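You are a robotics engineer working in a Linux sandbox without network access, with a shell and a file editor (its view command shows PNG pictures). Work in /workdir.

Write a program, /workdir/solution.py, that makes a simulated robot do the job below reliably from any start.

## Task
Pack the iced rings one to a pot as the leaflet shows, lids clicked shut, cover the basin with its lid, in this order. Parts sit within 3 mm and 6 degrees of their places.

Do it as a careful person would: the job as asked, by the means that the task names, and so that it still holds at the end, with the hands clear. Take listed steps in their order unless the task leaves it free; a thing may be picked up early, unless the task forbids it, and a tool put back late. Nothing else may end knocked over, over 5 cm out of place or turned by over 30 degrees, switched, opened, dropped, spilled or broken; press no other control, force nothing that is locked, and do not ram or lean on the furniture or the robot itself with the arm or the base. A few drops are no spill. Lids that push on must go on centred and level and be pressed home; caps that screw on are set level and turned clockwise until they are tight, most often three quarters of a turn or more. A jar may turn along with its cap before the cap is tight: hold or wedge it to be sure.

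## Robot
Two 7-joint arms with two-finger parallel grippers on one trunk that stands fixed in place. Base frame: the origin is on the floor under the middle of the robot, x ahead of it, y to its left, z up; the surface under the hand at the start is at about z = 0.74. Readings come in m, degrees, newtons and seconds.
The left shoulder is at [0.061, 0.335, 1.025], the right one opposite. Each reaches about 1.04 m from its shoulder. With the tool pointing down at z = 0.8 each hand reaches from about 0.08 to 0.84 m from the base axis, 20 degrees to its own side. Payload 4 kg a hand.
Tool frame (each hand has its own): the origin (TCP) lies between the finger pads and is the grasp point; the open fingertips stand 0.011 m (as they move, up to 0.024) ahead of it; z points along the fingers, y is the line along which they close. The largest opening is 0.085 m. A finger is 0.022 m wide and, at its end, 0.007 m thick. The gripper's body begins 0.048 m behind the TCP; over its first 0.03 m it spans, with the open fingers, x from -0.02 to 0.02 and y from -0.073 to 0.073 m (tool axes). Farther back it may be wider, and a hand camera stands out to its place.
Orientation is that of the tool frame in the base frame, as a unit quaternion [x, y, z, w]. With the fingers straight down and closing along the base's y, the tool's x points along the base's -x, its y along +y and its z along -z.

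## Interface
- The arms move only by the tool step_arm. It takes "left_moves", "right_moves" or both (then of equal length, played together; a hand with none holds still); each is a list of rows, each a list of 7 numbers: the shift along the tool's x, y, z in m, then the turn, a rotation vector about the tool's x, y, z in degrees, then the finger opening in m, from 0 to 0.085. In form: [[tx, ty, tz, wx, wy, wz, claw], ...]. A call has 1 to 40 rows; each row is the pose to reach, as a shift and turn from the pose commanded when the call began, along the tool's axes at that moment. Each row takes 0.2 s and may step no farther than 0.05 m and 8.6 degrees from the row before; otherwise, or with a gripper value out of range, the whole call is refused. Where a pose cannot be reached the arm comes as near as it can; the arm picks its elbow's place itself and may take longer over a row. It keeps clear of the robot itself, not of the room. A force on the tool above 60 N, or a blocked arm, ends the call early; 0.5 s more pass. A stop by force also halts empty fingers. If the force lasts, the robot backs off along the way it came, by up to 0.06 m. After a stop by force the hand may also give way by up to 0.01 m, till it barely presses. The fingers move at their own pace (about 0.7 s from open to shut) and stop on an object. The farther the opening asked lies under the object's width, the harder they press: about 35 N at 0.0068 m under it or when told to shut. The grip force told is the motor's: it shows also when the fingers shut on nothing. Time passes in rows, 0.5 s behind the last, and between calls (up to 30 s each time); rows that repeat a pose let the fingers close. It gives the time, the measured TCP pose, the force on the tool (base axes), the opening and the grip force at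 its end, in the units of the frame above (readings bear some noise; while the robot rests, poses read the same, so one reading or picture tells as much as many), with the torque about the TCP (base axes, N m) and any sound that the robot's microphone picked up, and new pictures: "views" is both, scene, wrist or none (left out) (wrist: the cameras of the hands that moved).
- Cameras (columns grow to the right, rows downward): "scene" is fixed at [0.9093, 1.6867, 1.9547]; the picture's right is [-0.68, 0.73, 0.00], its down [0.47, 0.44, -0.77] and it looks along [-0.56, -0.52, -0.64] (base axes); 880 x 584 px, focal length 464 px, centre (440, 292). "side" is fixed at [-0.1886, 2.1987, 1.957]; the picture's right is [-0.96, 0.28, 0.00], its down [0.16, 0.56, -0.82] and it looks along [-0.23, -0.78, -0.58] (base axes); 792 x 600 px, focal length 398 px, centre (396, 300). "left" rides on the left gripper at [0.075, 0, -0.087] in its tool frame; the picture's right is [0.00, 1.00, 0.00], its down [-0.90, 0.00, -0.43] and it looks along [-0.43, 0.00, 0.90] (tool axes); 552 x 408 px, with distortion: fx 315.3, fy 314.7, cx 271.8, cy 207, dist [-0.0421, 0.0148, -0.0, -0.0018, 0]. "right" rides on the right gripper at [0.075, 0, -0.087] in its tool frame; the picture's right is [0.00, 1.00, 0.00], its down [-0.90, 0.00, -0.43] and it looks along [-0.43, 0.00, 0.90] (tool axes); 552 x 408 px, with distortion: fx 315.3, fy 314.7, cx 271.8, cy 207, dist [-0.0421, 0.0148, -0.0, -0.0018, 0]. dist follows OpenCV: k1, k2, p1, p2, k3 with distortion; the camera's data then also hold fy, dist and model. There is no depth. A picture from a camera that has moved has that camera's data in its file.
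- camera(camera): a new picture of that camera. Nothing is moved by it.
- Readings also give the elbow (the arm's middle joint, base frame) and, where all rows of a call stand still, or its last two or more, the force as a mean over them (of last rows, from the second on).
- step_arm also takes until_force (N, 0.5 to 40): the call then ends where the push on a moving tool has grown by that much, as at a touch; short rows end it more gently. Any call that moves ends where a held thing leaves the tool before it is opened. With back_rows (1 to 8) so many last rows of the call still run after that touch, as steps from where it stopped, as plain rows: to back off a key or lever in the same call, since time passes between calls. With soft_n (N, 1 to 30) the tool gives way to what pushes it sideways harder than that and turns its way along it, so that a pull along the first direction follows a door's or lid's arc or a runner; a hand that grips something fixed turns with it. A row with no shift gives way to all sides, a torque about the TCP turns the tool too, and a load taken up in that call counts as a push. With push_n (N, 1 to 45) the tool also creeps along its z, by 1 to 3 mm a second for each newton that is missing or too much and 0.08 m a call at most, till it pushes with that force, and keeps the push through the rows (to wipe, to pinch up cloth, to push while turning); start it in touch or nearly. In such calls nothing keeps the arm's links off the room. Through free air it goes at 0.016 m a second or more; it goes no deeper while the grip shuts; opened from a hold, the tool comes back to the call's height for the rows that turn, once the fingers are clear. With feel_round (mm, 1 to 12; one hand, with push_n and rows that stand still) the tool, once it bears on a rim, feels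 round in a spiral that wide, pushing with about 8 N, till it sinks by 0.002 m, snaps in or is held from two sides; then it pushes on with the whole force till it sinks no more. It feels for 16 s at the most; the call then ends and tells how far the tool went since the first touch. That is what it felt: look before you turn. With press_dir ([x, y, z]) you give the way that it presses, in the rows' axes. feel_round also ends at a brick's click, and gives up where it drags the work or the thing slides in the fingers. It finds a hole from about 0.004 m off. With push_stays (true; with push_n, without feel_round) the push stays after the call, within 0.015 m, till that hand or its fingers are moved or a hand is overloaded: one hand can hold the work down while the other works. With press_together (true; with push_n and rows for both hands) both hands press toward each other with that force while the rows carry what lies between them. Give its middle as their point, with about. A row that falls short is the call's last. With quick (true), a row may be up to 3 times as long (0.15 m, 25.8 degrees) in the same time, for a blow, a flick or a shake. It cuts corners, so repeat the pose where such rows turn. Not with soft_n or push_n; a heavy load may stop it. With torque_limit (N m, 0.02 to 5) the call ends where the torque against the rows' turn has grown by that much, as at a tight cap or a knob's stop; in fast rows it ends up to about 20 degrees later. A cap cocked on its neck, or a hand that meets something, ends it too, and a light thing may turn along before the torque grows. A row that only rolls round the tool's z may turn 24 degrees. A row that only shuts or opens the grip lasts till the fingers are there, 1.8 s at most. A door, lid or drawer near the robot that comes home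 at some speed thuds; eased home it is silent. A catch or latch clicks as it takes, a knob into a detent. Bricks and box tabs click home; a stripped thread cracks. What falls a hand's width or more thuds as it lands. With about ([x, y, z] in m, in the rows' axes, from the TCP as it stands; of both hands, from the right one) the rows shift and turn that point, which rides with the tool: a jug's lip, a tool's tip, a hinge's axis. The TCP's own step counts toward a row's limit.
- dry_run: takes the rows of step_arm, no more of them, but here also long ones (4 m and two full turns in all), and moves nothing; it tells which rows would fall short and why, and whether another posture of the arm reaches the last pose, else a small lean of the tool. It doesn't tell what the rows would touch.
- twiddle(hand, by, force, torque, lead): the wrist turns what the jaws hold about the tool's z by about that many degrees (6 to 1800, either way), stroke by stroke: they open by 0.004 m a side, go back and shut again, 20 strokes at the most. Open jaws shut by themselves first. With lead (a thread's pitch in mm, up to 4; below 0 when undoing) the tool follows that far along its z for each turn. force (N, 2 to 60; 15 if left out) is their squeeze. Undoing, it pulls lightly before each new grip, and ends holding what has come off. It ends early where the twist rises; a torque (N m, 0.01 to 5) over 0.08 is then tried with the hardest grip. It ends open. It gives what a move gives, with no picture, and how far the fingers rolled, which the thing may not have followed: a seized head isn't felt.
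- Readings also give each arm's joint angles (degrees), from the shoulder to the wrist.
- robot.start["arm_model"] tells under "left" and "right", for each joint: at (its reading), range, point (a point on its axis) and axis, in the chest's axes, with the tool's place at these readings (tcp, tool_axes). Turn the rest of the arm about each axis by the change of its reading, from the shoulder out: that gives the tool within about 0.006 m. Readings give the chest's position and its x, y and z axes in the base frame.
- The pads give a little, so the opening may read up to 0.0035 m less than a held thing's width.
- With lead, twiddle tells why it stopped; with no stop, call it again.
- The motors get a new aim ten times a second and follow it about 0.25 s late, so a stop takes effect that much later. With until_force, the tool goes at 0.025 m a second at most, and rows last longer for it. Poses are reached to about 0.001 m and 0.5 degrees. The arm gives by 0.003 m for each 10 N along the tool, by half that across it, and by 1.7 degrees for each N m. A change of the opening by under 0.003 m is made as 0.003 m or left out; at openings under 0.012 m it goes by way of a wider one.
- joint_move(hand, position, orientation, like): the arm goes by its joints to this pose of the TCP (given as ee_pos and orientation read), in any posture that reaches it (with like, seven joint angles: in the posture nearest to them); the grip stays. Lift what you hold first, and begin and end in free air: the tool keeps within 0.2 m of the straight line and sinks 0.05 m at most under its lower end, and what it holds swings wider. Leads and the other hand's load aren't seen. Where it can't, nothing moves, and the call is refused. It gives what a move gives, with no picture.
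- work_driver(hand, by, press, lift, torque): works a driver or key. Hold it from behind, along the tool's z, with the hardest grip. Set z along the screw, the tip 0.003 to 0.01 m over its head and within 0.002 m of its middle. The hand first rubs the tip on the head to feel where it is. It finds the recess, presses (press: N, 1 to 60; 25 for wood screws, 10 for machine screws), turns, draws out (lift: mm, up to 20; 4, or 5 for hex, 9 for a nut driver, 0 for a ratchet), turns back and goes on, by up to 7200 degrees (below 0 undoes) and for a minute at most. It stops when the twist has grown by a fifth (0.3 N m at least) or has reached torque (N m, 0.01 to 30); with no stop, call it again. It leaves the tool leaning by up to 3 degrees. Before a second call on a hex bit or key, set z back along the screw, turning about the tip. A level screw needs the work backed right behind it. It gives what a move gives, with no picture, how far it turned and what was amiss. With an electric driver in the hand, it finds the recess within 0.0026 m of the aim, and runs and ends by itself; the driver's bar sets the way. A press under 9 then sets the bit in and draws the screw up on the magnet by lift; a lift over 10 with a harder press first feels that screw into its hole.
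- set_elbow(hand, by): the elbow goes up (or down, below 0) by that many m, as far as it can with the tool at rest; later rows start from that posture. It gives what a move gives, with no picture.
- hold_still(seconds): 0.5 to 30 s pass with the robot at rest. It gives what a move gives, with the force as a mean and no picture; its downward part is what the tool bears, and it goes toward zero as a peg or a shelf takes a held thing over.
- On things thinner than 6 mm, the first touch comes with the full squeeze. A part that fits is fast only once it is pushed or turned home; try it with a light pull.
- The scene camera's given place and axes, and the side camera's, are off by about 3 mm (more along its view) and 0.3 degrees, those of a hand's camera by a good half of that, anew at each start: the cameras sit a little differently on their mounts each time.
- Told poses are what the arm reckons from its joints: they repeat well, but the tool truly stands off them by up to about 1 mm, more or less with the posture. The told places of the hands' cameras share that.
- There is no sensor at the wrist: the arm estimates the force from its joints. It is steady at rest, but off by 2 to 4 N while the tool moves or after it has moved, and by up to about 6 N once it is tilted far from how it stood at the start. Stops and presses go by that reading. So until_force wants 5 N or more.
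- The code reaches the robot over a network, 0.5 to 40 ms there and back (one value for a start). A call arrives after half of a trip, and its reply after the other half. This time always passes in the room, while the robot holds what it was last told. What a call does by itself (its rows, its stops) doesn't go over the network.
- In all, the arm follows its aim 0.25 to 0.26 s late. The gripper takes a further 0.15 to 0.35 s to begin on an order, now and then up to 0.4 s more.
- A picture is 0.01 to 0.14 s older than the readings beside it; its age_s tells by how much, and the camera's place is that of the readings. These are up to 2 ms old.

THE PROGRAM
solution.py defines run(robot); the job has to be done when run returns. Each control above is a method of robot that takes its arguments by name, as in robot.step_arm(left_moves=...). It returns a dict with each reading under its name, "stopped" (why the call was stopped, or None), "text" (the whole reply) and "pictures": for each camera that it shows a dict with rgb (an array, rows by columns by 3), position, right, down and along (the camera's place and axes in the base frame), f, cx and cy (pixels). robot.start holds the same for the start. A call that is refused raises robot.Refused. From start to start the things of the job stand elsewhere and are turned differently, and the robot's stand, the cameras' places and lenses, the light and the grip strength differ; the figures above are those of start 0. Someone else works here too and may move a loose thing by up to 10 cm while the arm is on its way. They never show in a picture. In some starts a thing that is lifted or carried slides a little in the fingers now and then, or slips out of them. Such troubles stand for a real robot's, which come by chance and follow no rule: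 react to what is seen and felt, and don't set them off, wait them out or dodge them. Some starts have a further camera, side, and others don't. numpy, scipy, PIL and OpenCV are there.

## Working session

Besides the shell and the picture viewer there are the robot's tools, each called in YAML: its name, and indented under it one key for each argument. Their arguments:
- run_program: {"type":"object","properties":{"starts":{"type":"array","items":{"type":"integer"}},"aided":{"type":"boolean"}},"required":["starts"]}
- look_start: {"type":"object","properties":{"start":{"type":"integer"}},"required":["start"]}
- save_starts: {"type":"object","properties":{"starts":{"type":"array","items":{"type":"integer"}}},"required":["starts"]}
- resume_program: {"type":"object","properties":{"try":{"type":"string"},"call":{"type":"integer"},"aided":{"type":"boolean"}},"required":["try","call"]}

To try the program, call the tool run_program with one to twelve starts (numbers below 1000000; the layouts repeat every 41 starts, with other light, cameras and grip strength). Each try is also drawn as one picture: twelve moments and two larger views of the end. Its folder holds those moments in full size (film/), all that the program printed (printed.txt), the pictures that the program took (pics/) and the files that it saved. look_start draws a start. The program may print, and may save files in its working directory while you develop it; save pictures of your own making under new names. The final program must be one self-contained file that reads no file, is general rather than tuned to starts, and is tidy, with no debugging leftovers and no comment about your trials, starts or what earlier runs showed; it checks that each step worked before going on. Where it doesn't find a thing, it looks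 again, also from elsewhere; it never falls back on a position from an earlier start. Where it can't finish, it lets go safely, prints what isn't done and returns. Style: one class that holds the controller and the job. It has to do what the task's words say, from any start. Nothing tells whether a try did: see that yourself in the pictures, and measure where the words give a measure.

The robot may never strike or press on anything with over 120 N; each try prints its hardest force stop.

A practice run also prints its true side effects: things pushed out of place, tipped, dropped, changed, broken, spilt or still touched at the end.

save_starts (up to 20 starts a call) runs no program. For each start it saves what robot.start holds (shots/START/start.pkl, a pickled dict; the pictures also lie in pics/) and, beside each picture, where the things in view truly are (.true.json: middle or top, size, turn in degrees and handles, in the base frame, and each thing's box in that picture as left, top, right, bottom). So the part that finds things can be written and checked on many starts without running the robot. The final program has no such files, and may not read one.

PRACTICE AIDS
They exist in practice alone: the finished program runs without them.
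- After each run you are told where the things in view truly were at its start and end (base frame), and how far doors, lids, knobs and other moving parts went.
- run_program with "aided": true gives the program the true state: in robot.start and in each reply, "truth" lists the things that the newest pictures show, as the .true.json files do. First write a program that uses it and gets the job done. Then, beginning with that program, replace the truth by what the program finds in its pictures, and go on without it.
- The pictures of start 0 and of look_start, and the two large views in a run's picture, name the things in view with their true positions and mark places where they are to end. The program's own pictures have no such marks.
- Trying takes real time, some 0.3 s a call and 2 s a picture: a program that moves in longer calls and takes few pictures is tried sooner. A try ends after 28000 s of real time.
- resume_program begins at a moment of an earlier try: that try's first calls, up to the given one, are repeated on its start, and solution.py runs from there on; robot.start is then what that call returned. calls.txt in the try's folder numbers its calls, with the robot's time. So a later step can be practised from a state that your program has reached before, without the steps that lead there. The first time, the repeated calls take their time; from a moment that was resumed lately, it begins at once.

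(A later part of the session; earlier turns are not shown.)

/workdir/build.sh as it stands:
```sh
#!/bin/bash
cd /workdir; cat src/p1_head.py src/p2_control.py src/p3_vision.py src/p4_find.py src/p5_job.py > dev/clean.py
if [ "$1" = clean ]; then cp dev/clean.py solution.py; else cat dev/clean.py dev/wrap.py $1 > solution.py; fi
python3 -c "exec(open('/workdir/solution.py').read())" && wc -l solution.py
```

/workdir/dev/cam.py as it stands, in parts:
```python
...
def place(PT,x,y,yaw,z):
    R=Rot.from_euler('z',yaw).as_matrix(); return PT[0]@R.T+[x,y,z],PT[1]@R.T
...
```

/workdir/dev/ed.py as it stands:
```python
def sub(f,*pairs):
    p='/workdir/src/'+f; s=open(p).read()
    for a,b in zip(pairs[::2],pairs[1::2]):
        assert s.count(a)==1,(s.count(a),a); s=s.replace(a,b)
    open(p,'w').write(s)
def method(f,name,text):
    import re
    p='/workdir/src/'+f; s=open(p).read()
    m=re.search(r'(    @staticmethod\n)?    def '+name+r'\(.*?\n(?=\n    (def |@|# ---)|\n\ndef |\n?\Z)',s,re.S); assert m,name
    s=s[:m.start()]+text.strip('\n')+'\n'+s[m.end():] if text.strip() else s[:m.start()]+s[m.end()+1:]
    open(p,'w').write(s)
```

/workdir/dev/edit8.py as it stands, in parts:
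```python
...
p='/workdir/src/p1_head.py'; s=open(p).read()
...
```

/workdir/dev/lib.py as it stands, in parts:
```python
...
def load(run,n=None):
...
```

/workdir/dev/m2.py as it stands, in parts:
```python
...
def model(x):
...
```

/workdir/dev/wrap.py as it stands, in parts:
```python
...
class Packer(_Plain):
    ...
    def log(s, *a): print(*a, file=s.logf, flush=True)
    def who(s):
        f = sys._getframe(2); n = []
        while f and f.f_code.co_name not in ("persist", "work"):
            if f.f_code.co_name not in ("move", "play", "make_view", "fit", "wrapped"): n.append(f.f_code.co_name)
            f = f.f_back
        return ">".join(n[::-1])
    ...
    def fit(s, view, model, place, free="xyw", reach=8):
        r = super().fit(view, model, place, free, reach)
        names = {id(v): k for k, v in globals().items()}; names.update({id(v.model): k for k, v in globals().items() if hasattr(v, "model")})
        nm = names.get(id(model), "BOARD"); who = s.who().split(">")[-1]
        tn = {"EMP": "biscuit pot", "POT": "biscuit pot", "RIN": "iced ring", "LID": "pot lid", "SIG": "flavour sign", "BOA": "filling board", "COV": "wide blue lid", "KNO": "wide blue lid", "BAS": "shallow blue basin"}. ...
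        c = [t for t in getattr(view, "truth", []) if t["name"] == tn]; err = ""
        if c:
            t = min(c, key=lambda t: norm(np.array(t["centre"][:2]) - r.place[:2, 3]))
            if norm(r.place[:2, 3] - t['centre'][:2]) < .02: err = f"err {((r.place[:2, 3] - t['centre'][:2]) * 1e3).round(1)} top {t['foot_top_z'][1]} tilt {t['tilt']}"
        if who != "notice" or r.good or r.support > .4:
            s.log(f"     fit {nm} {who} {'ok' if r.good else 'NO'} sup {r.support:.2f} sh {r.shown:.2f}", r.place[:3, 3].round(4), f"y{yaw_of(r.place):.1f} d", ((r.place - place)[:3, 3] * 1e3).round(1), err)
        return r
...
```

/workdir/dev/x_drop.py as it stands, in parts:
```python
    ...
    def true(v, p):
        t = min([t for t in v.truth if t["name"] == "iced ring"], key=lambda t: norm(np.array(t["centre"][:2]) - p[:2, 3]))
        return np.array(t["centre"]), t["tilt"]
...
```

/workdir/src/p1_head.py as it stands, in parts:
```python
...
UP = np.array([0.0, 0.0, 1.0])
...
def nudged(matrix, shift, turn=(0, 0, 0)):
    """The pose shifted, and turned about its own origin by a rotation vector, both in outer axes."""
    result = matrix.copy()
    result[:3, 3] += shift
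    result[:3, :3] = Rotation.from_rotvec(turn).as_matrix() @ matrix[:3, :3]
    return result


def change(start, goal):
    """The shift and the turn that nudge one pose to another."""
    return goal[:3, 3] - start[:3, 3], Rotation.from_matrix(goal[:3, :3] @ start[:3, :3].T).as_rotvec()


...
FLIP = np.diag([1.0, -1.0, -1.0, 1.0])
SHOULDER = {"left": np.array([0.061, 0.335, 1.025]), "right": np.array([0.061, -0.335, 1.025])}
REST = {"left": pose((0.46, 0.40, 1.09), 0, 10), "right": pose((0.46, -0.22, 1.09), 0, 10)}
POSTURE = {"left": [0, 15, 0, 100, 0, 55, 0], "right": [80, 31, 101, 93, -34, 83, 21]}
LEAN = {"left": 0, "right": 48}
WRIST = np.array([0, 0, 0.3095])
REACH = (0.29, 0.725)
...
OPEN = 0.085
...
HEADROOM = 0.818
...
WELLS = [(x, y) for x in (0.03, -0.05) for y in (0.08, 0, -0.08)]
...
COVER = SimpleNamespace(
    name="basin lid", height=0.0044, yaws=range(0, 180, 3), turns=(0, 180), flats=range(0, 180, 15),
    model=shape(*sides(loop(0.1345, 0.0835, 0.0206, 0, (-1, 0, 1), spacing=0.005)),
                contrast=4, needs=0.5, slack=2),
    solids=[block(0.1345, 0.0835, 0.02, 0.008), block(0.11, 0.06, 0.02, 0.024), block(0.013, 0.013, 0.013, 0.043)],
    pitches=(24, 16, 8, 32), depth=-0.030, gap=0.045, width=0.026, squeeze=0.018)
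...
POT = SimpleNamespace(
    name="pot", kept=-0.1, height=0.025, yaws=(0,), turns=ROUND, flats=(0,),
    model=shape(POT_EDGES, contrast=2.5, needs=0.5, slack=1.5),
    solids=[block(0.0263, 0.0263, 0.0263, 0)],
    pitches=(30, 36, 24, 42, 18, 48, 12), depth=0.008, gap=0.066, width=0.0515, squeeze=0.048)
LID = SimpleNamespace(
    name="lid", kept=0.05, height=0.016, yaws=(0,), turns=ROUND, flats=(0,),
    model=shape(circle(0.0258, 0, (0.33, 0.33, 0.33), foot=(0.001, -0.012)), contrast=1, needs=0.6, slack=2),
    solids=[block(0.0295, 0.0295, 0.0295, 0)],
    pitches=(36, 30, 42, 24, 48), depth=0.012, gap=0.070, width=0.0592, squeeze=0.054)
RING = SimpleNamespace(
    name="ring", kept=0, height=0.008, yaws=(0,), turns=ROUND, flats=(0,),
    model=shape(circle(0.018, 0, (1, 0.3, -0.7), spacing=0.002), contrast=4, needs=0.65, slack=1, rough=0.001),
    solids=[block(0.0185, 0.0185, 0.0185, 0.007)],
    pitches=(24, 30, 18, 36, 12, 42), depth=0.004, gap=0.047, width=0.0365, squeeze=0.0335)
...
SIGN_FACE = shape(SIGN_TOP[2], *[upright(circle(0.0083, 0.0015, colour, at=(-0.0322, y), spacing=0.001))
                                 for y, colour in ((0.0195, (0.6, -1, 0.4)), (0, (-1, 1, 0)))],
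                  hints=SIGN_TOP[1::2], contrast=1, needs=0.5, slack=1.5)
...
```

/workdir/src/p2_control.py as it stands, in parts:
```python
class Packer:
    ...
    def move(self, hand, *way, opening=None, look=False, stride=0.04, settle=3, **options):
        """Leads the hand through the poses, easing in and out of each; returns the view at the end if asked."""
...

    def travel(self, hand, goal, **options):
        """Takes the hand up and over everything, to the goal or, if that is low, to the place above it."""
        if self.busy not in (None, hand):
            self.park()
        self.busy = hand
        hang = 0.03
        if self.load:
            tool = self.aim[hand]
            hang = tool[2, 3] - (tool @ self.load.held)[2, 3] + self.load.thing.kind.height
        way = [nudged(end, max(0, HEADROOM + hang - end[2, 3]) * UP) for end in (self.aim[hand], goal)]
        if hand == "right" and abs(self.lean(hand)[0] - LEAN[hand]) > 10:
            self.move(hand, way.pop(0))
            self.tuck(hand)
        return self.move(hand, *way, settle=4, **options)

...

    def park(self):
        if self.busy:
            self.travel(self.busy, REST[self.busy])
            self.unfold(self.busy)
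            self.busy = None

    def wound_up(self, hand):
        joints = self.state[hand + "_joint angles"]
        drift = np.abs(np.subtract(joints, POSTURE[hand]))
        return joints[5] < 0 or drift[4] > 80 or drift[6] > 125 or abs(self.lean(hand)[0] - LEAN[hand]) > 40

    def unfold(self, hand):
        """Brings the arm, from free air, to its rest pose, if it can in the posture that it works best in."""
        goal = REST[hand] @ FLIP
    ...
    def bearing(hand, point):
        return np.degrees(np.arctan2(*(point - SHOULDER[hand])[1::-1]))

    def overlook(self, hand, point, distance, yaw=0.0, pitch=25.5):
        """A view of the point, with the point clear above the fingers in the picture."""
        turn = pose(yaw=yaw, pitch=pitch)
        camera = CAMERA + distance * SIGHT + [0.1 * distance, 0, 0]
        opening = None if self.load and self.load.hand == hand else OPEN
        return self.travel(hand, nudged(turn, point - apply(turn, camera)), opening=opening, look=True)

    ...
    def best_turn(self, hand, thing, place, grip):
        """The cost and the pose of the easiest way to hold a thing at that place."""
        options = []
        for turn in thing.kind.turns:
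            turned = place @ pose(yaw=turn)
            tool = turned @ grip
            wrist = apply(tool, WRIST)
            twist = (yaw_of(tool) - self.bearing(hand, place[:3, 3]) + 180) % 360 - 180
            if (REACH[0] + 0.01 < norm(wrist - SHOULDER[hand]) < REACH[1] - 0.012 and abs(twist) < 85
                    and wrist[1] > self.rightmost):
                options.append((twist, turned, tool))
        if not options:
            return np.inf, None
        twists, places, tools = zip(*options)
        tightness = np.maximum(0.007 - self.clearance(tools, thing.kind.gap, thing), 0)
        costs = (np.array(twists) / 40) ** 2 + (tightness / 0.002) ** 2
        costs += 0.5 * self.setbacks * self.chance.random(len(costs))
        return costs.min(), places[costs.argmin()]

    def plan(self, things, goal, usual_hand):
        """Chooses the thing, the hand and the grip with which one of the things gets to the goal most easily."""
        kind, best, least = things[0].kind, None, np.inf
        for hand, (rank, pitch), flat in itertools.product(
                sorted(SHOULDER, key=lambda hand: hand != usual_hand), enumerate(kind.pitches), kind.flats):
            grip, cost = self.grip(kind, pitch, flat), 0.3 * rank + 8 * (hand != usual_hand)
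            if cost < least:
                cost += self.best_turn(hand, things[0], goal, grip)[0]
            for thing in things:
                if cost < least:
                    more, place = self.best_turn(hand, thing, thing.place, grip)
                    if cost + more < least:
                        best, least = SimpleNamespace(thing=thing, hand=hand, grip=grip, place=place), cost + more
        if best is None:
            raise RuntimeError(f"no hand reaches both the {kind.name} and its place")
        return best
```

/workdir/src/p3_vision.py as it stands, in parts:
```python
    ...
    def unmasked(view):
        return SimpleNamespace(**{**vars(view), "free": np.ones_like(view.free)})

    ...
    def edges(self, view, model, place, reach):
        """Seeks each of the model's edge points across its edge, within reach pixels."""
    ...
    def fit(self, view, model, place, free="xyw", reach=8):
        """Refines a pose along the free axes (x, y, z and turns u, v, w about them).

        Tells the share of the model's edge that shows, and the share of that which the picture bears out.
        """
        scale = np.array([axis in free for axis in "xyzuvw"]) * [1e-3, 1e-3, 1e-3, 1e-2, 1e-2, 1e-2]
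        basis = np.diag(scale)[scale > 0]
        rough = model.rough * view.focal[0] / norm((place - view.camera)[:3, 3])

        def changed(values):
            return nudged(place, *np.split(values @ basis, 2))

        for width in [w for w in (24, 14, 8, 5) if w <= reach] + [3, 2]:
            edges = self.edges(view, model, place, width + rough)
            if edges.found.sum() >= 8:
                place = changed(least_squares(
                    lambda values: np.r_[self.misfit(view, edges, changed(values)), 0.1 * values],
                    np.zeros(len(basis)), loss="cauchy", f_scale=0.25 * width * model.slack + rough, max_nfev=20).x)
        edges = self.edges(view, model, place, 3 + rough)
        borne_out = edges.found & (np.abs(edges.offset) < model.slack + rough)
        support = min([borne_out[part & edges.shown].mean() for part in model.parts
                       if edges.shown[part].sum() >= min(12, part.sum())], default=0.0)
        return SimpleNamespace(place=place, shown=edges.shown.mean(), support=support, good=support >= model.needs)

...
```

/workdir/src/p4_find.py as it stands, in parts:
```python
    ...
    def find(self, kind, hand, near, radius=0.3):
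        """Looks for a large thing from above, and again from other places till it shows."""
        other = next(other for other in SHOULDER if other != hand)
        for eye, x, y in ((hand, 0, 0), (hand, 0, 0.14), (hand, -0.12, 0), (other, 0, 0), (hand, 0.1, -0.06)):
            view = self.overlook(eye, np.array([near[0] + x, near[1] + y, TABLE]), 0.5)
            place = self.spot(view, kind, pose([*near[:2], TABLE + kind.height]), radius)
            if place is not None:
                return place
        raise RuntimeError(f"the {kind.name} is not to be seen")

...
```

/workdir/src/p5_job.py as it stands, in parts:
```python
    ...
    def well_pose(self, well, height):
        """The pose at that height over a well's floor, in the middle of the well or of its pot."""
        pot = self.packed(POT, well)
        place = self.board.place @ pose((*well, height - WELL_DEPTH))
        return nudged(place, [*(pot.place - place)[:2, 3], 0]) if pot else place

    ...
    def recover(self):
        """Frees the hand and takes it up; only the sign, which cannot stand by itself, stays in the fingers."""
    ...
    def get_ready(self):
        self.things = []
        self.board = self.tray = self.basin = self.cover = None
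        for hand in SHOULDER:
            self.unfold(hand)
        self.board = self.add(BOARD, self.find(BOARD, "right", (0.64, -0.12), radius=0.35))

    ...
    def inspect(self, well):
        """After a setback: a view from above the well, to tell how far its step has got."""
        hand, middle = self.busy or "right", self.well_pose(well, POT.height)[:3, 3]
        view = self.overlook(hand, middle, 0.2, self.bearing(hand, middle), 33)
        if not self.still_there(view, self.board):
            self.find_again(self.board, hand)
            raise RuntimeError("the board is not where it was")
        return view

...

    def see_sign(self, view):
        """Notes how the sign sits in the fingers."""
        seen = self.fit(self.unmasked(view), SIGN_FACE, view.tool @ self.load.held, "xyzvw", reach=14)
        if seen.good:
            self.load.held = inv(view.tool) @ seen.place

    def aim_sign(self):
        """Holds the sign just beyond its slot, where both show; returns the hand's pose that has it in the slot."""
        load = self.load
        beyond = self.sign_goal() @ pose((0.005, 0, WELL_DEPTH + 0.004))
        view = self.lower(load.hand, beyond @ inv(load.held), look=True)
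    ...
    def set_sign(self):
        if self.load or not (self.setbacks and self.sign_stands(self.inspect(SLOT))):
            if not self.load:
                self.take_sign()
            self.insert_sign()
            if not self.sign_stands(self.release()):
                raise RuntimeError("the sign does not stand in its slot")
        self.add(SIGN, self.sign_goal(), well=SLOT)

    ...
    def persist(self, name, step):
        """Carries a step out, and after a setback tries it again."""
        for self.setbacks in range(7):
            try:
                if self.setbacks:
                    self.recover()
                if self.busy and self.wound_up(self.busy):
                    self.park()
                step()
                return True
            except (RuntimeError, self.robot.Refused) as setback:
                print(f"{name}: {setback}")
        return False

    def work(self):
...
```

```bash
cd /workdir && python3 - <<'E'
import sys; sys.path.insert(0,'dev')
from ed import *
sub('p1_head.py','POSTURE = {"left": [0, 15, 0, 100, 0, 55, 0], "right": [80, 31, 101, 93, -34, 83, 21]}\nLEAN = {"left": 0, "right": 48}\n',
 'ELBOW_UP, ELBOW_IN = [0, 15, 0, 100, 0, 55, 0], [80, 31, 101, 93, -34, 83, 21]\n')
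method('p2_control.py','lean','')
method('p2_control.py','tuck','')
method('p2_control.py','wound_up','')
method('p2_control.py','travel','''
    def travel(self, hand, goal, **options):
        """Takes the hand up and over everything, to the goal or, if that is low, to the place above it."""
        if self.busy != hand:
            self.engage(hand)
        hang = 0.03
        if self.load:
            tool = self.aim[hand]
            hang = tool[2, 3] - (tool @ self.load.held)[2, 3] + self.load.thing.kind.height
        way = [nudged(end, max(0, HEADROOM + hang - end[2, 3]) * UP) for end in (self.aim[hand], goal)]
        return self.move(hand, *way, settle=4, **options)
''')
method('p2_control.py','park','''
    def park(self):
        if self.busy:
            self.travel(self.busy, REST[self.busy])
            self.busy = None

    def engage(self, hand):
        """Readies both arms for one's work. The right one works with its elbow inwards, away from the wall."""
        self.park()
        self.unfold(OTHER[hand], ELBOW_UP)
        self.unfold(hand, ELBOW_IN if hand == "right" else ELBOW_UP)
        self.busy = hand
''')
method('p2_control.py','unfold','''
    def unfold(self, hand, posture):
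        """Brings the arm, from free air, to its rest pose, if it can in a posture like that one."""
        goal = REST[hand] @ FLIP
        try:
            self.state = self.robot.joint_move(hand=hand, position=goal[:3, 3].tolist(), like=posture,
                                               orientation=Rotation.from_matrix(goal[:3, :3]).as_quat().tolist())
            self.aim[hand] = self.tool(hand)
        except self.robot.Refused:
            self.move(hand, REST[hand])
''')
sub('p1_head.py','REST = {','OTHER = {"left": "right", "right": "left"}\nREST = {')
sub('p2_control.py','''        options = []
        for turn in thing.kind.turns:''','''        options, spare = [], 0.002 if self.load else 0.012
        for turn in thing.kind.turns:''','REACH[0] + 0.01 < norm(wrist - SHOULDER[hand]) < REACH[1] - 0.012','REACH[0] + spare < norm(wrist - SHOULDER[hand]) < REACH[1] - spare')
sub('p4_find.py','''        other = next(other for other in SHOULDER if other != hand)
''','','(other, 0, 0)','(OTHER[hand], 0, 0)')
sub('p3_vision.py','''        return SimpleNamespace(place=place, shown=edges.shown.mean(), support=support, good=support >= model.needs)''',
'''        return SimpleNamespace(place=place, shown=edges.shown.mean(), support=support, good=support >= model.needs,
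                               overall=borne_out.mean())''')
sub('p5_job.py','''        for hand in SHOULDER:
            self.unfold(hand)
''','','''                if self.busy and self.wound_up(self.busy):
''','''                if not self.load:
''','''        hand, middle = self.busy or "right", self.well_pose(well, POT.height)[:3, 3]
''','''        hand, middle = "right", self.well_pose(well, POT.height)[:3, 3]
''')
method('p5_job.py','see_sign','''
    def see_sign(self, view):
        """Notes how the sign sits in the fingers."""
        slides = sorted(itertools.product((-0.004, 0, 0.004), [0], np.arange(-0.018, 0.007, 0.003)), key=norm)
        fits = [self.fit(self.unmasked(view), SIGN_FACE, nudged(view.tool @ self.load.held, slide), "xyzvw", reach=5)
                for slide in slides]
        seen = max(fits, key=lambda seen: round(seen.overall, 1))
        if seen.good:
            self.load.held = inv(view.tool) @ seen.place
''')
s=open('dev/wrap.py').read()
import re
s=re.sub(r'    def tuck\(s.*?    def make_view','''    def unfold(s, hand, posture):
        q = np.round(s.state[hand + "_joint angles"]).astype(int); t = s.state["time_s"]; super().unfold(hand, posture); d = s.state
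        s.log(f"   unfold {hand}", q, np.round(d[hand + "_joint angles"]).astype(int), f"{d['time_s']-t:.1f}", d["stopped"])
    def make_view''',s,flags=re.S)
s=s.replace('if who != "notice" or r.good or r.support > .4:','if who not in ("notice", "<listcomp>", "see_sign") or (who == "notice" and (r.good or r.support > .4)):')
s=s.replace('''    def plan(s''','''    def see_sign(s, view):
        a = view.tool @ s.load.held; super().see_sign(view); s.log("     see_sign", *[x.round(4) for x in change(a, view.tool @ s.load.held)])
    def plan(s''')
open('dev/wrap.py','w').write(s)
E
grep -n "self.busy" src/p4_find.py src/p5_job.py
cat > dev/x_inj.py <<'E'


_Base = Packer
class Packer(_Base):
    """Drops things on purpose, to practise the recovery."""
    def __init__(s, robot):
        super().__init__(robot); s.armed = False
        s.rng = np.random.default_rng(int(abs(robot.start["left_ee_pos"][0] * 1e4 + robot.start["right_ee_pos"][1] * 1e5)) + globals().get("SEED", 0))
    def play(s, hand, poses, **o):
        if s.armed and s.load and s.who().endswith("travel") and len(poses) > 11:
            s.armed = False
            k = int(s.rng.integers(2, len(poses) - 5))
            if s.rng.random() < .25 and s.load.thing.kind in (POT, LID, RING):
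                return super().play(hand, poses, **o) or setattr(s, "armed", "late")
            return s.drop(hand, poses, k)
        if s.armed == "late" and s.load and s.who().endswith("travel"):
            s.armed = False
            return s.drop(hand, poses, int(s.rng.integers(0, 3)))
        return super().play(hand, poses, **o)
    def drop(s, hand, poses, k):
        poses = poses[:k + 4]; axes = (s.aim[hand] @ FLIP)[:3, :3]
        rows = [[*map(float, a @ axes), *map(float, np.degrees(b @ axes)), float(min(OPEN, s.opening[hand] + (0.014 if i >= k else 0)))] for i, (a, b) in enumerate(change(s.aim[hand], g) for g in poses)]
        s.state = s.robot.step_arm(**{hand + "_moves": rows}, views="none"); s.aim[hand] = s.tool(hand)
        s.dropped = (s.load.thing.kind, poses[k] @ s.load.held, s.load.thing.icing)
        s.log("DROP", s.load.thing.kind.name, s.dropped[1][:3, 3].round(3))
        s.opening[hand] = min(OPEN, s.opening[hand] + 0.014)
        return _Base.play(s, hand, [s.aim[hand]] * 2, views="none")
E
cat > dev/x_data.py <<'E'

_Inj = Packer
class Packer(_Inj):
    def persist(s, name, step):
        drop = name in ["set pot 4", "set pot 5", "set pot 6", "fill pot 2", "fill pot 3", "shut pot 2", "shut pot 3", "set the sign up", "cover the basin"]
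        if name.startswith(("fill", "shut")) and name[-1] in "456":
            n = int(name[-1]) - 1; well = WELLS[n - 3]; drop = True
            step = partial(s.set_ring, well, [None, "plain", "plain", "white", "pink", "green"][n]) if name[0] == "f" else partial(s.set_lid, well)
        if not drop: return super().persist(name, step)
        s.cur = name; s.log("=====", name); s.setbacks = 0; s.armed = True; s.dropped = None; s.lost = None
        try:
            s.park(); step()
        except Exception as e: s.log("!!!!", repr(e))
        s.armed = False; s.lost = None
        try:
            if s.dropped:
                kind, T, icing = s.dropped; hand = s.busy; p = np.array([*T[:2, 3], .765]); s.cur = "data " + kind.name
                tn = {"pot": "biscuit pot", "ring": "iced ring", "lid": "pot lid", "sign": "flavour sign", "basin lid": "wide blue lid"}[kind.name]
                b = s.bearing(hand, p)
                v = s.overlook(hand, p, .27 if kind is not COVER else .4, b)
                known = [t.place[:2, 3] for t in s.things if t.kind is kind] + [x for k, x in getattr(s, "olds", []) if k is kind]
                c = [t for t in v.truth if t["name"] == tn and min([norm(x - t["centre"][:2]) for x in known], default=1) > .004]
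                if c:
                    t = min(c, key=lambda t: norm(p[:2] - t["centre"][:2])); p = np.array(t["centre"]); s.olds = getattr(s, "olds", []) + [(kind, p[:2])]
                    s.log("LANDED", s.nv, kind.name, icing, T[:3, 3].round(3), t["centre"], t["tilt"], t["foot_top_z"])
                else: s.log("LANDED", s.nv, kind.name, icing, T[:3, 3].round(3), "?")
                if kind is not COVER:
                    s.overlook(hand, p, .18, b - 25, 45); s.overlook(hand, p, .18, b + 25, 10)
            else: s.recover()
        except Exception as e: s.log("!!!!", repr(e))
        return True
E
./build.sh "dev/x_inj.py dev/x_data.py"; python3 - <<'E'
import json
print(json.dumps(json.load(open('/workdir/shots/0/pics/000_right.true.json')))[:900])
E
```

```text
src/p4_find.py:159:            self.notice(self.overlook(self.busy, lost[:3, 3], 0.27, self.bearing(self.busy, lost[:3, 3])), kind, lost, 0.12)
src/p5_job.py:95:        if self.busy and not self.load:
src/p5_job.py:96:            self.move(self.busy, self.tool(self.busy), opening=min(OPEN, self.state[self.busy + "_width"] + 0.01))
src/p5_job.py:99:        if self.busy:
src/p5_job.py:100:            self.travel(self.busy, self.aim[self.busy])
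src/p5_job.py:155:                self.lower(self.busy, nudged(tool, -0.001 * UP), stride=0.003)
src/p5_job.py:156:                if self.short_of(self.busy, tool) < 0.006:
src/p5_job.py:177:            self.lower(self.busy, tool, stride=0.003)
src/p5_job.py:183:            place = self.seated(self.drag(self.busy, place, self.well_pose(well, 0)), RING, well)
src/p5_job.py:208:            self.lower(self.busy, nudged(tool, -0.0015 * UP), stride=0.003)
src/p5_job.py:213:            place = self.seated(self.press(self.busy, place, force), LID, well)
1231 solution.py
{"time_s": 0.0, "things": [{"name": "filling board", "centre": [0.67, 0.081, 0.748], "size": [0.25, 0.184, 0.017], "yaw": -92.0, "tilt": 0, "foot_top_z": [0.74, 0.757], "box": [247, 275, 406, 378]}, {"name": "biscuit pot", "centre": [0.424, -0.135, 0.756], "size": [0.053, 0.052, 0.025], "yaw": -88.0, "tilt": 0, "foot_top_z": [0.744, 0.769], "box": [132, 154, 183, 203]}, {"name": "iced ring", "centre": [0.552, 0.472, 0.75], "size": [0.037, 0.037, 0.015], "yaw": 143.0, "tilt": 0, "foot_top_z": [0.743, 0.758]}, {"name": "biscuit pot", "centre": [0.427, -0.221, 0.756], "size": [0.053, 0.052, 0.025], "yaw": -88.0, "tilt": 0, "foot_top_z": [0.744, 0.769], "box": [55, 156, 111, 205]}, {"name": "iced ring", "centre": [0.663, 0.519, 0.75], "size": [0.037, 0.037, 0.015], "yaw": -167.0, "tilt": 0, "foot_top_z": [0.743, 0.758]}, {"name": "biscuit pot", "centre": [0.43, -0.307, 0.756], "size": [0.053
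```

run_program:
  starts: [13,14,15,16,17,18,19,20,21,22]
  aided: true

```text
start 13: the program ran to its end; ended at 848 s after 292 calls; force stops 0; side effects: none; picture: runs/022_start13/film.png
truly, at the start (base frame, m): filling board middle [0.665, -0.015, 0.748], turned -90.0 degrees; biscuit pot middle [0.435, -0.247, 0.756], turned -90.0 degrees; iced ring middle [0.581, 0.353, 0.75], turned 8.0 degrees; biscuit pot middle [0.412, -0.336, 0.756], turned 10.0 degrees; iced ring middle [0.535, 0.242, 0.75], turned 58.0 degrees; biscuit pot middle [0.414, -0.436, 0.756], turned 82.0 degrees; iced ring middle [0.588, 0.302, 0.75], turned 108.0 degrees; biscuit pot middle [0.514, -0.247, 0.756], turned -90.0 degrees; iced ring middle [0.514, 0.397, 0.75], turned 158.0 degrees; biscuit pot middle [0.514, -0.333, 0.756], turned -90.0 degrees; iced ring middle [0.595, 0.25, 0.75], turned -152.0 degrees; biscuit pot middle [0.515, -0.419, 0.756], turned -90.0 degrees; iced ring middle [0.521, 0.345, 0.75], turned -102.0 degrees; flavour sign middle [0.735, -0.332, 0.774], turned -90.0 degrees; pot lid middle [0.593, -0.247, 0.752], turned -90.0 degrees; pot lid middle [0.593, -0.333, 0.752], turned -90.0 degrees
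truly, at the end (base frame, m): filling board middle [0.665, -0.015, 0.748], turned -90.0 degrees; biscuit pot middle [0.614, 0.065, 0.759], turned -49.0 degrees; iced ring middle [0.693, 0.066, 0.758], turned 22.0 degrees; biscuit pot middle [0.426, -0.318, 0.756], turned 18.0 degrees; iced ring middle [0.534, 0.238, 0.75], turned 59.0 degrees; biscuit pot middle [0.558, -0.068, 0.765], turned 98.0 degrees; iced ring middle [0.63, -0.04, 0.764], turned 53.0 degrees; biscuit pot middle [0.695, -0.015, 0.759], turned -70.0 degrees; iced ring middle [0.513, 0.399, 0.75], turned 156.0 degrees; biscuit pot middle [0.695, -0.094, 0.759], turned -89.0 degrees; iced ring middle [0.649, 0.011, 0.764], turned -136.0 degrees; biscuit pot middle [0.695, 0.066, 0.759], turned -50.0 degrees; iced ring middle [0.694, -0.094, 0.758], turned -100.0 degrees; flavour sign middle [0.648, -0.021, 0.773], turned -90.0 degrees; pot lid middle [0.595, -0.217, 0.764], turned -95.0 degrees; pot lid middle [0.696, 0.066, 0.775], turned -60.0 degrees
The job is done.

start 14: the program ran to its end; ended at 884 s after 296 calls; force stops 0; side effects: none; picture: runs/022_start14/film.png
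truly, at the start (base frame, m): filling board middle [0.628, 0.135, 0.748], turned -89.0 degrees; biscuit pot middle [0.369, -0.143, 0.756], turned -16.0 degrees; iced ring middle [0.409, 0.483, 0.75], turned 94.0 degrees; biscuit pot middle [0.353, -0.226, 0.756], turned 167.0 degrees; iced ring middle [0.517, 0.432, 0.75], turned 144.0 degrees; biscuit pot middle [0.361, -0.328, 0.756], turned -96.0 degrees; iced ring middle [0.46, 0.488, 0.75], turned -166.0 degrees; biscuit pot middle [0.457, -0.165, 0.756], turned -96.0 degrees; iced ring middle [0.361, 0.42, 0.75], turned -116.0 degrees; biscuit pot middle [0.448, -0.251, 0.756], turned -96.0 degrees; iced ring middle [0.512, 0.492, 0.75], turned -66.0 degrees; biscuit pot middle [0.44, -0.336, 0.756], turned -96.0 degrees; iced ring middle [0.413, 0.424, 0.75], turned -16.0 degrees; flavour sign middle [0.668, -0.273, 0.774], turned -96.0 degrees; pot lid middle [0.536, -0.173, 0.752], turned -96.0 degrees; pot lid middle [0.527, -0.258, 0.752], turned -96.0 degrees
truly, at the end (base frame, m): filling board middle [0.628, 0.135, 0.748], turned -89.0 degrees; biscuit pot middle [0.457, -0.051, 0.752], turned -13.0 degrees; iced ring middle [0.656, 0.214, 0.758], turned 37.0 degrees; biscuit pot middle [0.555, 0.113, 0.769], turned 117.0 degrees; iced ring middle [0.644, 0.085, 0.773], turned 145.0 degrees; biscuit pot middle [0.361, -0.328, 0.756], turned -96.0 degrees; iced ring middle [0.598, 0.152, 0.764], turned 145.0 degrees; biscuit pot middle [0.656, 0.215, 0.759], turned -75.0 degrees; iced ring middle [0.403, 0.419, 0.75], turned 134.0 degrees; biscuit pot middle [0.658, 0.136, 0.759], turned -65.0 degrees; iced ring middle [0.514, 0.49, 0.75], turned -68.0 degrees; biscuit pot middle [0.661, 0.055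, 0.759], turned -20.0 degrees; iced ring middle [0.655, 0.136, 0.758], turned 15.0 degrees; flavour sign middle [0.66, -0.112, 0.779], turned -94.0 degrees; pot lid middle [0.629, 0.123, 0.78], turned -82.0 degrees; pot lid middle [0.565, -0.027, 0.748], turned -62.0 degrees
The job is done.

start 15: the program ran to its end; ended at 853 s after 309 calls; force stops 0; side effects: none; picture: runs/022_start15/film.png
truly, at the start (base frame, m): filling board middle [0.776, 0.107, 0.748], turned -89.0 degrees; biscuit pot middle [0.513, -0.188, 0.756], turned -28.0 degrees; iced ring middle [0.628, 0.451, 0.75], turned 149.0 degrees; biscuit pot middle [0.52, -0.265, 0.756], turned -79.0 degrees; iced ring middle [0.732, 0.51, 0.75], turned -161.0 degrees; biscuit pot middle [0.54, -0.361, 0.756], turned -84.0 degrees; iced ring middle [0.654, 0.496, 0.75], turned -111.0 degrees; biscuit pot middle [0.601, -0.181, 0.756], turned -84.0 degrees; iced ring middle [0.653, 0.375, 0.75], turned -61.0 degrees; biscuit pot middle [0.61, -0.267, 0.756], turned -84.0 degrees; iced ring middle [0.681, 0.54, 0.75], turned -11.0 degrees; biscuit pot middle [0.615, -0.338, 0.756], turned 19.0 degrees; iced ring middle [0.679, 0.42, 0.75], turned 39.0 degrees; flavour sign middle [0.829, -0.244, 0.774], turned -84.0 degrees; pot lid middle [0.679, -0.173, 0.752], turned -84.0 degrees; pot lid middle [0.688, -0.259, 0.752], turned -84.0 degrees
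truly, at the end (base frame, m): filling board middle [0.776, 0.107, 0.748], turned -89.0 degrees; biscuit pot middle [0.807, 0.028, 0.759], turned -27.0 degrees; iced ring middle [0.804, 0.188, 0.758], turned 171.0 degrees; biscuit pot middle [0.805, 0.108, 0.759], turned -58.0 degrees; iced ring middle [0.806, 0.027, 0.758], turned 156.0 degrees; biscuit pot middle [0.649, 0.044, 0.763], turned -77.0 degrees; iced ring middle [0.723, 0.246, 0.754], turned -102.0 degrees; biscuit pot middle [0.803, 0.187, 0.759], turned -72.0 degrees; iced ring middle [0.647, 0.371, 0.75], turned -66.0 degrees; biscuit pot middle [0.61, -0.267, 0.756], turned -84.0 degrees; iced ring middle [0.725, 0.192, 0.754], turned -105.0 degrees; biscuit pot middle [0.673, -0.03, 0.762], turned 81.0 degrees; iced ring middle [0.721, 0.1, 0.754], turned -57.0 degrees; flavour sign middle [0.789, 0.034, 0.774], turned -118.0 degrees; pot lid middle [0.796, 0.106, 0.778], turned -96.0 degrees; pot lid middle [0.803, 0.186, 0.775], turned -64.0 degrees
clear the hands: the right hand was stopped
clear the hands: the right hand was stopped
clear the hands: the right hand was stopped
clear the hands: the right hand was stopped
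clear the hands: the right hand was stopped
clear the hands: the right hand was stopped
clear the hands: the right hand was stopped
The job is done.

start 16: the program ran to its end; ended at 860 s after 298 calls; force stops 0; side effects: none; picture: runs/022_start16/film.png
truly, at the start (base frame, m): filling board middle [0.72, 0.096, 0.748], turned -93.0 degrees; biscuit pot middle [0.453, -0.142, 0.756], turned 55.0 degrees; iced ring middle [0.541, 0.432, 0.75], turned 128.0 degrees; biscuit pot middle [0.475, -0.225, 0.756], turned -91.0 degrees; iced ring middle [0.66, 0.449, 0.75], turned 178.0 degrees; biscuit pot middle [0.473, -0.311, 0.756], turned -91.0 degrees; iced ring middle [0.582, 0.464, 0.75], turned -132.0 degrees; biscuit pot middle [0.556, -0.14, 0.756], turned -91.0 degrees; iced ring middle [0.537, 0.352, 0.75], turned -82.0 degrees; biscuit pot middle [0.554, -0.226, 0.756], turned -91.0 degrees; iced ring middle [0.623, 0.496, 0.75], turned -32.0 degrees; biscuit pot middle [0.552, -0.312, 0.756], turned -91.0 degrees; iced ring middle [0.578, 0.385, 0.75], turned 18.0 degrees; flavour sign middle [0.775, -0.231, 0.774], turned -91.0 degrees; pot lid middle [0.635, -0.142, 0.752], turned -91.0 degrees; pot lid middle [0.633, -0.228, 0.752], turned -91.0 degrees
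truly, at the end (base frame, m): filling board middle [0.72, 0.096, 0.748], turned -93.0 degrees; biscuit pot middle [0.524, -0.069, 0.765], turned 43.0 degrees; iced ring middle [0.755, 0.175, 0.758], turned 151.0 degrees; biscuit pot middle [0.485, -0.212, 0.756], turned -95.0 degrees; iced ring middle [0.651, 0.274, 0.759], turned 76.0 degrees; biscuit pot middle [0.473, -0.311, 0.756], turned -91.0 degrees; iced ring middle [0.582, 0.452, 0.75], turned -126.0 degrees; biscuit pot middle [0.755, 0.175, 0.759], turned -74.0 degrees; iced ring middle [0.662, 0.219, 0.764], turned -102.0 degrees; biscuit pot middle [0.751, 0.094, 0.759], turned -65.0 degrees; iced ring middle [0.693, 0.281, 0.747], turned -160.0 degrees; biscuit pot middle [0.746, 0.015, 0.759], turned -64.0 degrees; iced ring middle [0.71, 0.115, 0.764], turned 7.0 degrees; flavour sign middle [0.771, -0.223, 0.788], turned -91.0 degrees; pot lid middle [0.647, -0.113, 0.757], turned -91.0 degrees; pot lid middle [0.756, 0.174, 0.775], turned -65.0 degrees
The job is done.

start 17: the program ran to its end; ended at 872 s after 297 calls; force stops 0; side effects: iced ring broken; iced ring broken; picture: runs/022_start17/film.png
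truly, at the start (base frame, m): filling board middle [0.672, 0.032, 0.748], turned -92.0 degrees; biscuit pot middle [0.419, -0.192, 0.756], turned -90.0 degrees; iced ring middle [0.635, 0.409, 0.75], turned 5.0 degrees; biscuit pot middle [0.395, -0.304, 0.756], turned -19.0 degrees; iced ring middle [0.585, 0.3, 0.75], turned 55.0 degrees; biscuit pot middle [0.419, -0.389, 0.756], turned 49.0 degrees; iced ring middle [0.64, 0.357, 0.75], turned 105.0 degrees; biscuit pot middle [0.498, -0.192, 0.756], turned -90.0 degrees; iced ring middle [0.57, 0.455, 0.75], turned 155.0 degrees; biscuit pot middle [0.498, -0.278, 0.756], turned -90.0 degrees; iced ring middle [0.645, 0.306, 0.75], turned -155.0 degrees; biscuit pot middle [0.498, -0.364, 0.756], turned -90.0 degrees; iced ring middle [0.575, 0.403, 0.75], turned -105.0 degrees; flavour sign middle [0.719, -0.277, 0.774], turned -90.0 degrees; pot lid middle [0.577, -0.191, 0.752], turned -90.0 degrees; pot lid middle [0.577, -0.277, 0.752], turned -90.0 degrees
truly, at the end (base frame, m): filling board middle [0.672, 0.032, 0.748], turned -92.0 degrees; biscuit pot middle [0.502, 0.068, 0.752], turned -94.0 degrees; iced ring middle [-8.151, 2.397, -59.993], turned 18.0 degrees; biscuit pot middle [0.534, -0.064, 0.752], turned -52.0 degrees; iced ring middle [0.619, 0.039, 0.754], turned 27.0 degrees; biscuit pot middle [0.52, -0.124, 0.761], turned 72.0 degrees; iced ring middle [0.693, 0.068, 0.771], turned 74.0 degrees; biscuit pot middle [0.706, 0.111, 0.759], turned -72.0 degrees; iced ring middle [-8.153, 8.397, -59.993], turned 92.0 degrees; biscuit pot middle [0.702, 0.031, 0.759], turned -93.0 degrees; iced ring middle [0.641, 0.226, 0.805], turned -143.0 degrees; biscuit pot middle [0.699,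 -0.049, 0.759], turned -82.0 degrees; iced ring middle [0.705, 0.033, 0.758], turned -137.0 degrees; flavour sign middle [0.77, 0.016, 0.756], turned -89.0 degrees; pot lid middle [0.656, -0.004, 0.765], turned -113.0 degrees; pot lid middle [0.706, 0.111, 0.774], turned -62.0 degrees
The job is done.

start 18: the program ran to its end; ended at 835 s after 287 calls; force stops 0; side effects: none; picture: runs/022_start18/film.png
truly, at the start (base frame, m): filling board middle [0.765, 0.035, 0.748], turned -90.0 degrees; biscuit pot middle [0.518, -0.195, 0.756], turned -89.0 degrees; iced ring middle [0.663, 0.333, 0.75], turned -106.0 degrees; biscuit pot middle [0.518, -0.281, 0.756], turned -89.0 degrees; iced ring middle [0.58, 0.419, 0.75], turned -56.0 degrees; biscuit pot middle [0.495, -0.37, 0.756], turned 29.0 degrees; iced ring middle [0.613, 0.347, 0.75], turned -6.0 degrees; biscuit pot middle [0.597, -0.194, 0.756], turned -89.0 degrees; iced ring middle [0.73, 0.376, 0.75], turned 44.0 degrees; biscuit pot middle [0.597, -0.28, 0.756], turned -89.0 degrees; iced ring middle [0.563, 0.361, 0.75], turned 94.0 degrees; biscuit pot middle [0.597, -0.355, 0.756], turned 95.0 degrees; iced ring middle [0.68, 0.39, 0.75], turned 144.0 degrees; flavour sign middle [0.818, -0.278, 0.774], turned -89.0 degrees; pot lid middle [0.676, -0.193, 0.752], turned -89.0 degrees; pot lid middle [0.676, -0.279, 0.752], turned -89.0 degrees
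truly, at the end (base frame, m): filling board middle [0.765, 0.035, 0.748], turned -90.0 degrees; biscuit pot middle [0.795, 0.034, 0.759], turned -80.0 degrees; iced ring middle [0.794, 0.115, 0.758], turned -64.0 degrees; biscuit pot middle [0.796, -0.045, 0.759], turned -79.0 degrees; biscuit pot middle [0.563, -0.236, 0.756], turned 50.0 degrees; iced ring middle [0.761, -0.018, 0.764], turned 84.0 degrees; biscuit pot middle [0.702, 0.013, 0.769], turned -72.0 degrees; biscuit pot middle [0.668, -0.079, 0.763], turned -88.0 degrees; iced ring middle [0.797, 0.032, 0.758], turned 1.0 degrees; biscuit pot middle [0.795, 0.116, 0.759], turned 125.0 degrees; flavour sign middle [0.785, -0.11, 0.763], turned -89.0 degrees; pot lid middle [0.782, -0.093, 0.765], turned -121.0 degrees; pot lid middle [0.678, -0.272, 0.752], turned -90.0 degrees; pot lid middle [0.704, -0.278, 0.762], turned -74.0 degrees; pot lid middle [0.734, 0.067, 0.765], turned -94.0 degrees; pot lid middle [0.794, 0.115, 0.775], turned -58.0 degrees
The job is done.

start 19: the program ran to its end; ended at 860 s after 294 calls; force stops 0; side effects: none; picture: runs/022_start19/film.png
truly, at the start (base frame, m): filling board middle [0.726, -0.058, 0.748], turned -90.0 degrees; biscuit pot middle [0.481, -0.286, 0.756], turned -92.0 degrees; iced ring middle [0.715, 0.296, 0.75], turned -87.0 degrees; biscuit pot middle [0.479, -0.372, 0.756], turned -92.0 degrees; iced ring middle [0.609, 0.351, 0.75], turned -37.0 degrees; biscuit pot middle [0.461, -0.472, 0.756], turned -42.0 degrees; iced ring middle [0.663, 0.294, 0.75], turned 13.0 degrees; biscuit pot middle [0.56, -0.288, 0.756], turned -92.0 degrees; iced ring middle [0.764, 0.359, 0.75], turned 63.0 degrees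; biscuit pot middle [0.558, -0.374, 0.756], turned -92.0 degrees; iced ring middle [0.612, 0.291, 0.75], turned 113.0 degrees; biscuit pot middle [0.555, -0.46, 0.756], turned -92.0 degrees; iced ring middle [0.713, 0.356, 0.75], turned 163.0 degrees; flavour sign middle [0.779, -0.381, 0.774], turned -92.0 degrees; pot lid middle [0.639, -0.291, 0.752], turned -92.0 degrees; pot lid middle [0.637, -0.377, 0.752], turned -92.0 degrees
truly, at the end (base frame, m): filling board middle [0.726, -0.058, 0.748], turned -90.0 degrees; biscuit pot middle [0.501, -0.25, 0.762], turned -90.0 degrees; iced ring middle [0.756, 0.022, 0.758], turned -64.0 degrees; biscuit pot middle [0.493, -0.335, 0.756], turned -100.0 degrees; iced ring middle [0.758, -0.14, 0.758], turned -180.0 degrees; biscuit pot middle [0.461, -0.472, 0.756], turned -42.0 degrees; iced ring middle [0.702, -0.108, 0.764], turned 34.0 degrees; biscuit pot middle [0.756, -0.139, 0.759], turned -82.0 degrees; iced ring middle [0.729, 0.315, 0.75], turned -73.0 degrees; biscuit pot middle [0.755, -0.058, 0.759], turned -72.0 degrees; iced ring middle [0.695, -0.023, 0.764], turned 110.0 degrees; biscuit pot middle [0.756, 0.021, 0.759], turned -51.0 degrees; iced ring middle [0.707, 0.21, 0.759], turned -163.0 degrees; flavour sign middle [0.734, -0.318, 0.745], turned -92.0 degrees; pot lid middle [0.734, -0.143, 0.775], turned -101.0 degrees; pot lid middle [0.637, -0.376, 0.752], turned -92.0 degrees
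The job is done.

start 20: the program ran to its end; ended at 1116 s after 381 calls; force stops 0; side effects: none; picture: runs/022_start20/film.png
truly, at the start (base frame, m): filling board middle [0.776, 0.004, 0.748], turned -90.0 degrees; biscuit pot middle [0.51, -0.265, 0.756], turned -87.0 degrees; iced ring middle [0.66, 0.33, 0.75], turned -118.0 degrees; biscuit pot middle [0.514, -0.351, 0.756], turned -87.0 degrees; iced ring middle [0.596, 0.432, 0.75], turned -68.0 degrees; biscuit pot middle [0.519, -0.437, 0.756], turned -87.0 degrees; iced ring middle [0.614, 0.354, 0.75], turned -18.0 degrees; biscuit pot middle [0.589, -0.261, 0.756], turned -87.0 degrees; iced ring middle [0.734, 0.358, 0.75], turned 32.0 degrees; biscuit pot middle [0.593, -0.347, 0.756], turned -87.0 degrees; iced ring middle [0.568, 0.379, 0.75], turned 82.0 degrees; biscuit pot middle [0.598, -0.433, 0.756], turned -87.0 degrees; iced ring middle [0.688, 0.382, 0.75], turned 132.0 degrees; flavour sign middle [0.814, -0.335, 0.774], turned -87.0 degrees; pot lid middle [0.668, -0.257, 0.752], turned -87.0 degrees; pot lid middle [0.672, -0.343, 0.752], turned -87.0 degrees
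truly, at the end (base frame, m): filling board middle [0.78, 0.006, 0.748], turned -90.0 degrees; biscuit pot middle [0.642, -0.179, 0.752], turned -74.0 degrees; iced ring middle [0.81, 0.085, 0.758], turned 162.0 degrees; biscuit pot middle [0.665, -0.13, 0.752], turned -65.0 degrees; iced ring middle [0.723, 0.088, 0.754], turned -179.0 degrees; biscuit pot middle [0.671, 0.071, 0.767], turned -57.0 degrees; iced ring middle [0.693, 0.12, 0.764], turned -3.0 degrees; biscuit pot middle [0.81, -0.074, 0.759], turned -77.0 degrees; iced ring middle [0.741, 0.121, 0.764], turned 14.0 degrees; biscuit pot middle [0.81, 0.005, 0.759], turned 43.0 degrees; iced ring middle [0.584, 0.354, 0.75], turned 91.0 degrees; biscuit pot middle [0.809, 0.086, 0.759], turned -47.0 degrees; iced ring middle [0.764, 0.021, 0.764], turned 85.0 degrees; flavour sign middle [0.81, -0.28, 0.785], turned -87.0 degrees; pot lid middle [0.73, -0.022, 0.765], turned -91.0 degrees; pot lid middle [0.81, 0.006, 0.775], turned -53.0 degrees
set pot 2: the load has left the fingers
set pot 2: the pot cannot be lined up with its place
set pot 2: the pot cannot be lined up with its place
set pot 2: the pot does not go into its well
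The job is done.

start 21: the program ran to its end; ended at 891 s after 305 calls; force stops 0; side effects: none; picture: runs/022_start21/film.png
truly, at the start (base frame, m): filling board middle [0.616, 0.028, 0.748], turned -89.0 degrees; biscuit pot middle [0.37, -0.2, 0.756], turned -87.0 degrees; iced ring middle [0.647, 0.397, 0.75], turned -84.0 degrees; biscuit pot middle [0.375, -0.286, 0.756], turned -87.0 degrees; iced ring middle [0.537, 0.446, 0.75], turned -34.0 degrees; biscuit pot middle [0.38, -0.372, 0.756], turned -87.0 degrees; iced ring middle [0.595, 0.392, 0.75], turned 16.0 degrees; biscuit pot middle [0.448, -0.196, 0.756], turned -87.0 degrees; iced ring middle [0.692, 0.462, 0.75], turned 66.0 degrees; biscuit pot middle [0.454, -0.282, 0.756], turned -87.0 degrees; iced ring middle [0.543, 0.387, 0.75], turned 116.0 degrees; biscuit pot middle [0.459, -0.367, 0.756], turned -87.0 degrees; iced ring middle [0.641, 0.457, 0.75], turned 166.0 degrees; flavour sign middle [0.674, -0.268, 0.774], turned -87.0 degrees; pot lid middle [0.527, -0.191, 0.752], turned -87.0 degrees; pot lid middle [0.532, -0.277, 0.752], turned -87.0 degrees
truly, at the end (base frame, m): filling board middle [0.616, 0.028, 0.748], turned -89.0 degrees; biscuit pot middle [0.492, -0.03, 0.763], turned -40.0 degrees; iced ring middle [0.644, 0.11, 0.758], turned -64.0 degrees; biscuit pot middle [0.566, 0.028, 0.759], turned -149.0 degrees; iced ring middle [0.558, 0.103, 0.766], turned -130.0 degrees; biscuit pot middle [0.565, 0.038, 0.784], turned -19.0 degrees; iced ring middle [0.587, 0.08, 0.764], turned 34.0 degrees; biscuit pot middle [0.647, -0.051, 0.759], turned -42.0 degrees; iced ring middle [0.585, 0.218, 0.747], turned 16.0 degrees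; biscuit pot middle [0.645, 0.108, 0.759], turned -6.0 degrees; iced ring middle [0.644, 0.03, 0.758], turned 86.0 degrees; biscuit pot middle [0.646, 0.029, 0.759], turned -55.0 degrees; iced ring middle [0.64, 0.458, 0.75], turned 164.0 degrees; flavour sign middle [0.671, -0.013, 0.773], turned -112.0 degrees; pot lid middle [0.586, -0.032, 0.774], turned -108.0 degrees; pot lid middle [0.533, -0.276, 0.752], turned -87.0 degrees
set pot 1: the pot is not where it was
The job is done.

start 22: the program ran to its end; ended at 769 s after 266 calls; force stops 0; side effects: pot lid is still touched; picture: runs/022_start22/film.png
truly, at the start (base frame, m): filling board middle [0.715, 0.135, 0.748], turned -90.0 degrees; biscuit pot middle [0.468, -0.104, 0.756], turned -89.0 degrees; iced ring middle [0.656, 0.539, 0.75], turned 83.0 degrees; biscuit pot middle [0.47, -0.19, 0.756], turned -89.0 degrees; iced ring middle [0.752, 0.467, 0.75], turned 133.0 degrees; biscuit pot middle [0.472, -0.276, 0.756], turned -89.0 degrees; iced ring middle [0.707, 0.533, 0.75], turned -177.0 degrees; biscuit pot middle [0.547, -0.102, 0.756], turned -89.0 degrees; iced ring middle [0.597, 0.486, 0.75], turned -127.0 degrees; biscuit pot middle [0.549, -0.188, 0.756], turned -89.0 degrees; iced ring middle [0.759, 0.526, 0.75], turned -77.0 degrees; biscuit pot middle [0.551, -0.274, 0.756], turned -89.0 degrees; iced ring middle [0.649, 0.479, 0.75], turned -27.0 degrees; flavour sign middle [0.77, -0.183, 0.774], turned -89.0 degrees; pot lid middle [0.626, -0.1, 0.752], turned -89.0 degrees; pot lid middle [0.628, -0.186, 0.752], turned -89.0 degrees
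truly, at the end (base frame, m): filling board middle [0.715, 0.135, 0.748], turned -90.0 degrees; biscuit pot middle [0.745, 0.135, 0.759], turned -89.0 degrees; iced ring middle [0.742, 0.213, 0.758], turned 36.0 degrees; biscuit pot middle [0.649, 0.12, 0.769], turned -35.0 degrees; iced ring middle [0.747, 0.054, 0.758], turned 151.0 degrees; biscuit pot middle [0.511, -0.121, 0.756], turned -108.0 degrees; iced ring middle [0.709, 0.51, 0.75], turned 171.0 degrees; biscuit pot middle [0.664, 0.215, 0.759], turned -81.0 degrees; iced ring middle [0.749, 0.211, 0.773], turned -95.0 degrees; biscuit pot middle [0.745, 0.055, 0.759], turned -79.0 degrees; iced ring middle [0.696, 0.236, 0.771], turned -126.0 degrees; biscuit pot middle [0.745, 0.214, 0.759], turned -60.0 degrees; iced ring middle [0.657, 0.475, 0.75], turned 17.0 degrees; flavour sign middle [0.77, -0.183, 0.774], turned -89.0 degrees; pot lid middle [0.627, -0.1, 0.752], turned -88.0 degrees; pot lid middle [0.63, -0.18, 0.802], turned -86.0 degrees
shut pot 1: the lid does not sit in its place
shut pot 1: the lid cannot be lined up with its place
shut pot 1: the lid cannot be lined up with its place
shut pot 1: the right hand was stopped
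shut pot 1: the right hand was stopped
shut pot 1: the right hand was stopped
shut pot 1: the right hand was stopped
clear the hands: the right hand was stopped
clear the hands: the right hand was stopped
clear the hands: the right hand was stopped
clear the hands: the right hand was stopped
clear the hands: the right hand was stopped
clear the hands: the right hand was stopped
clear the hands: the right hand was stopped
Not done: shut pot 1, shut pot 2, shut pot 3, shut pot 4, shut pot 5, shut pot 6, set the sign up, cover the basin.
```

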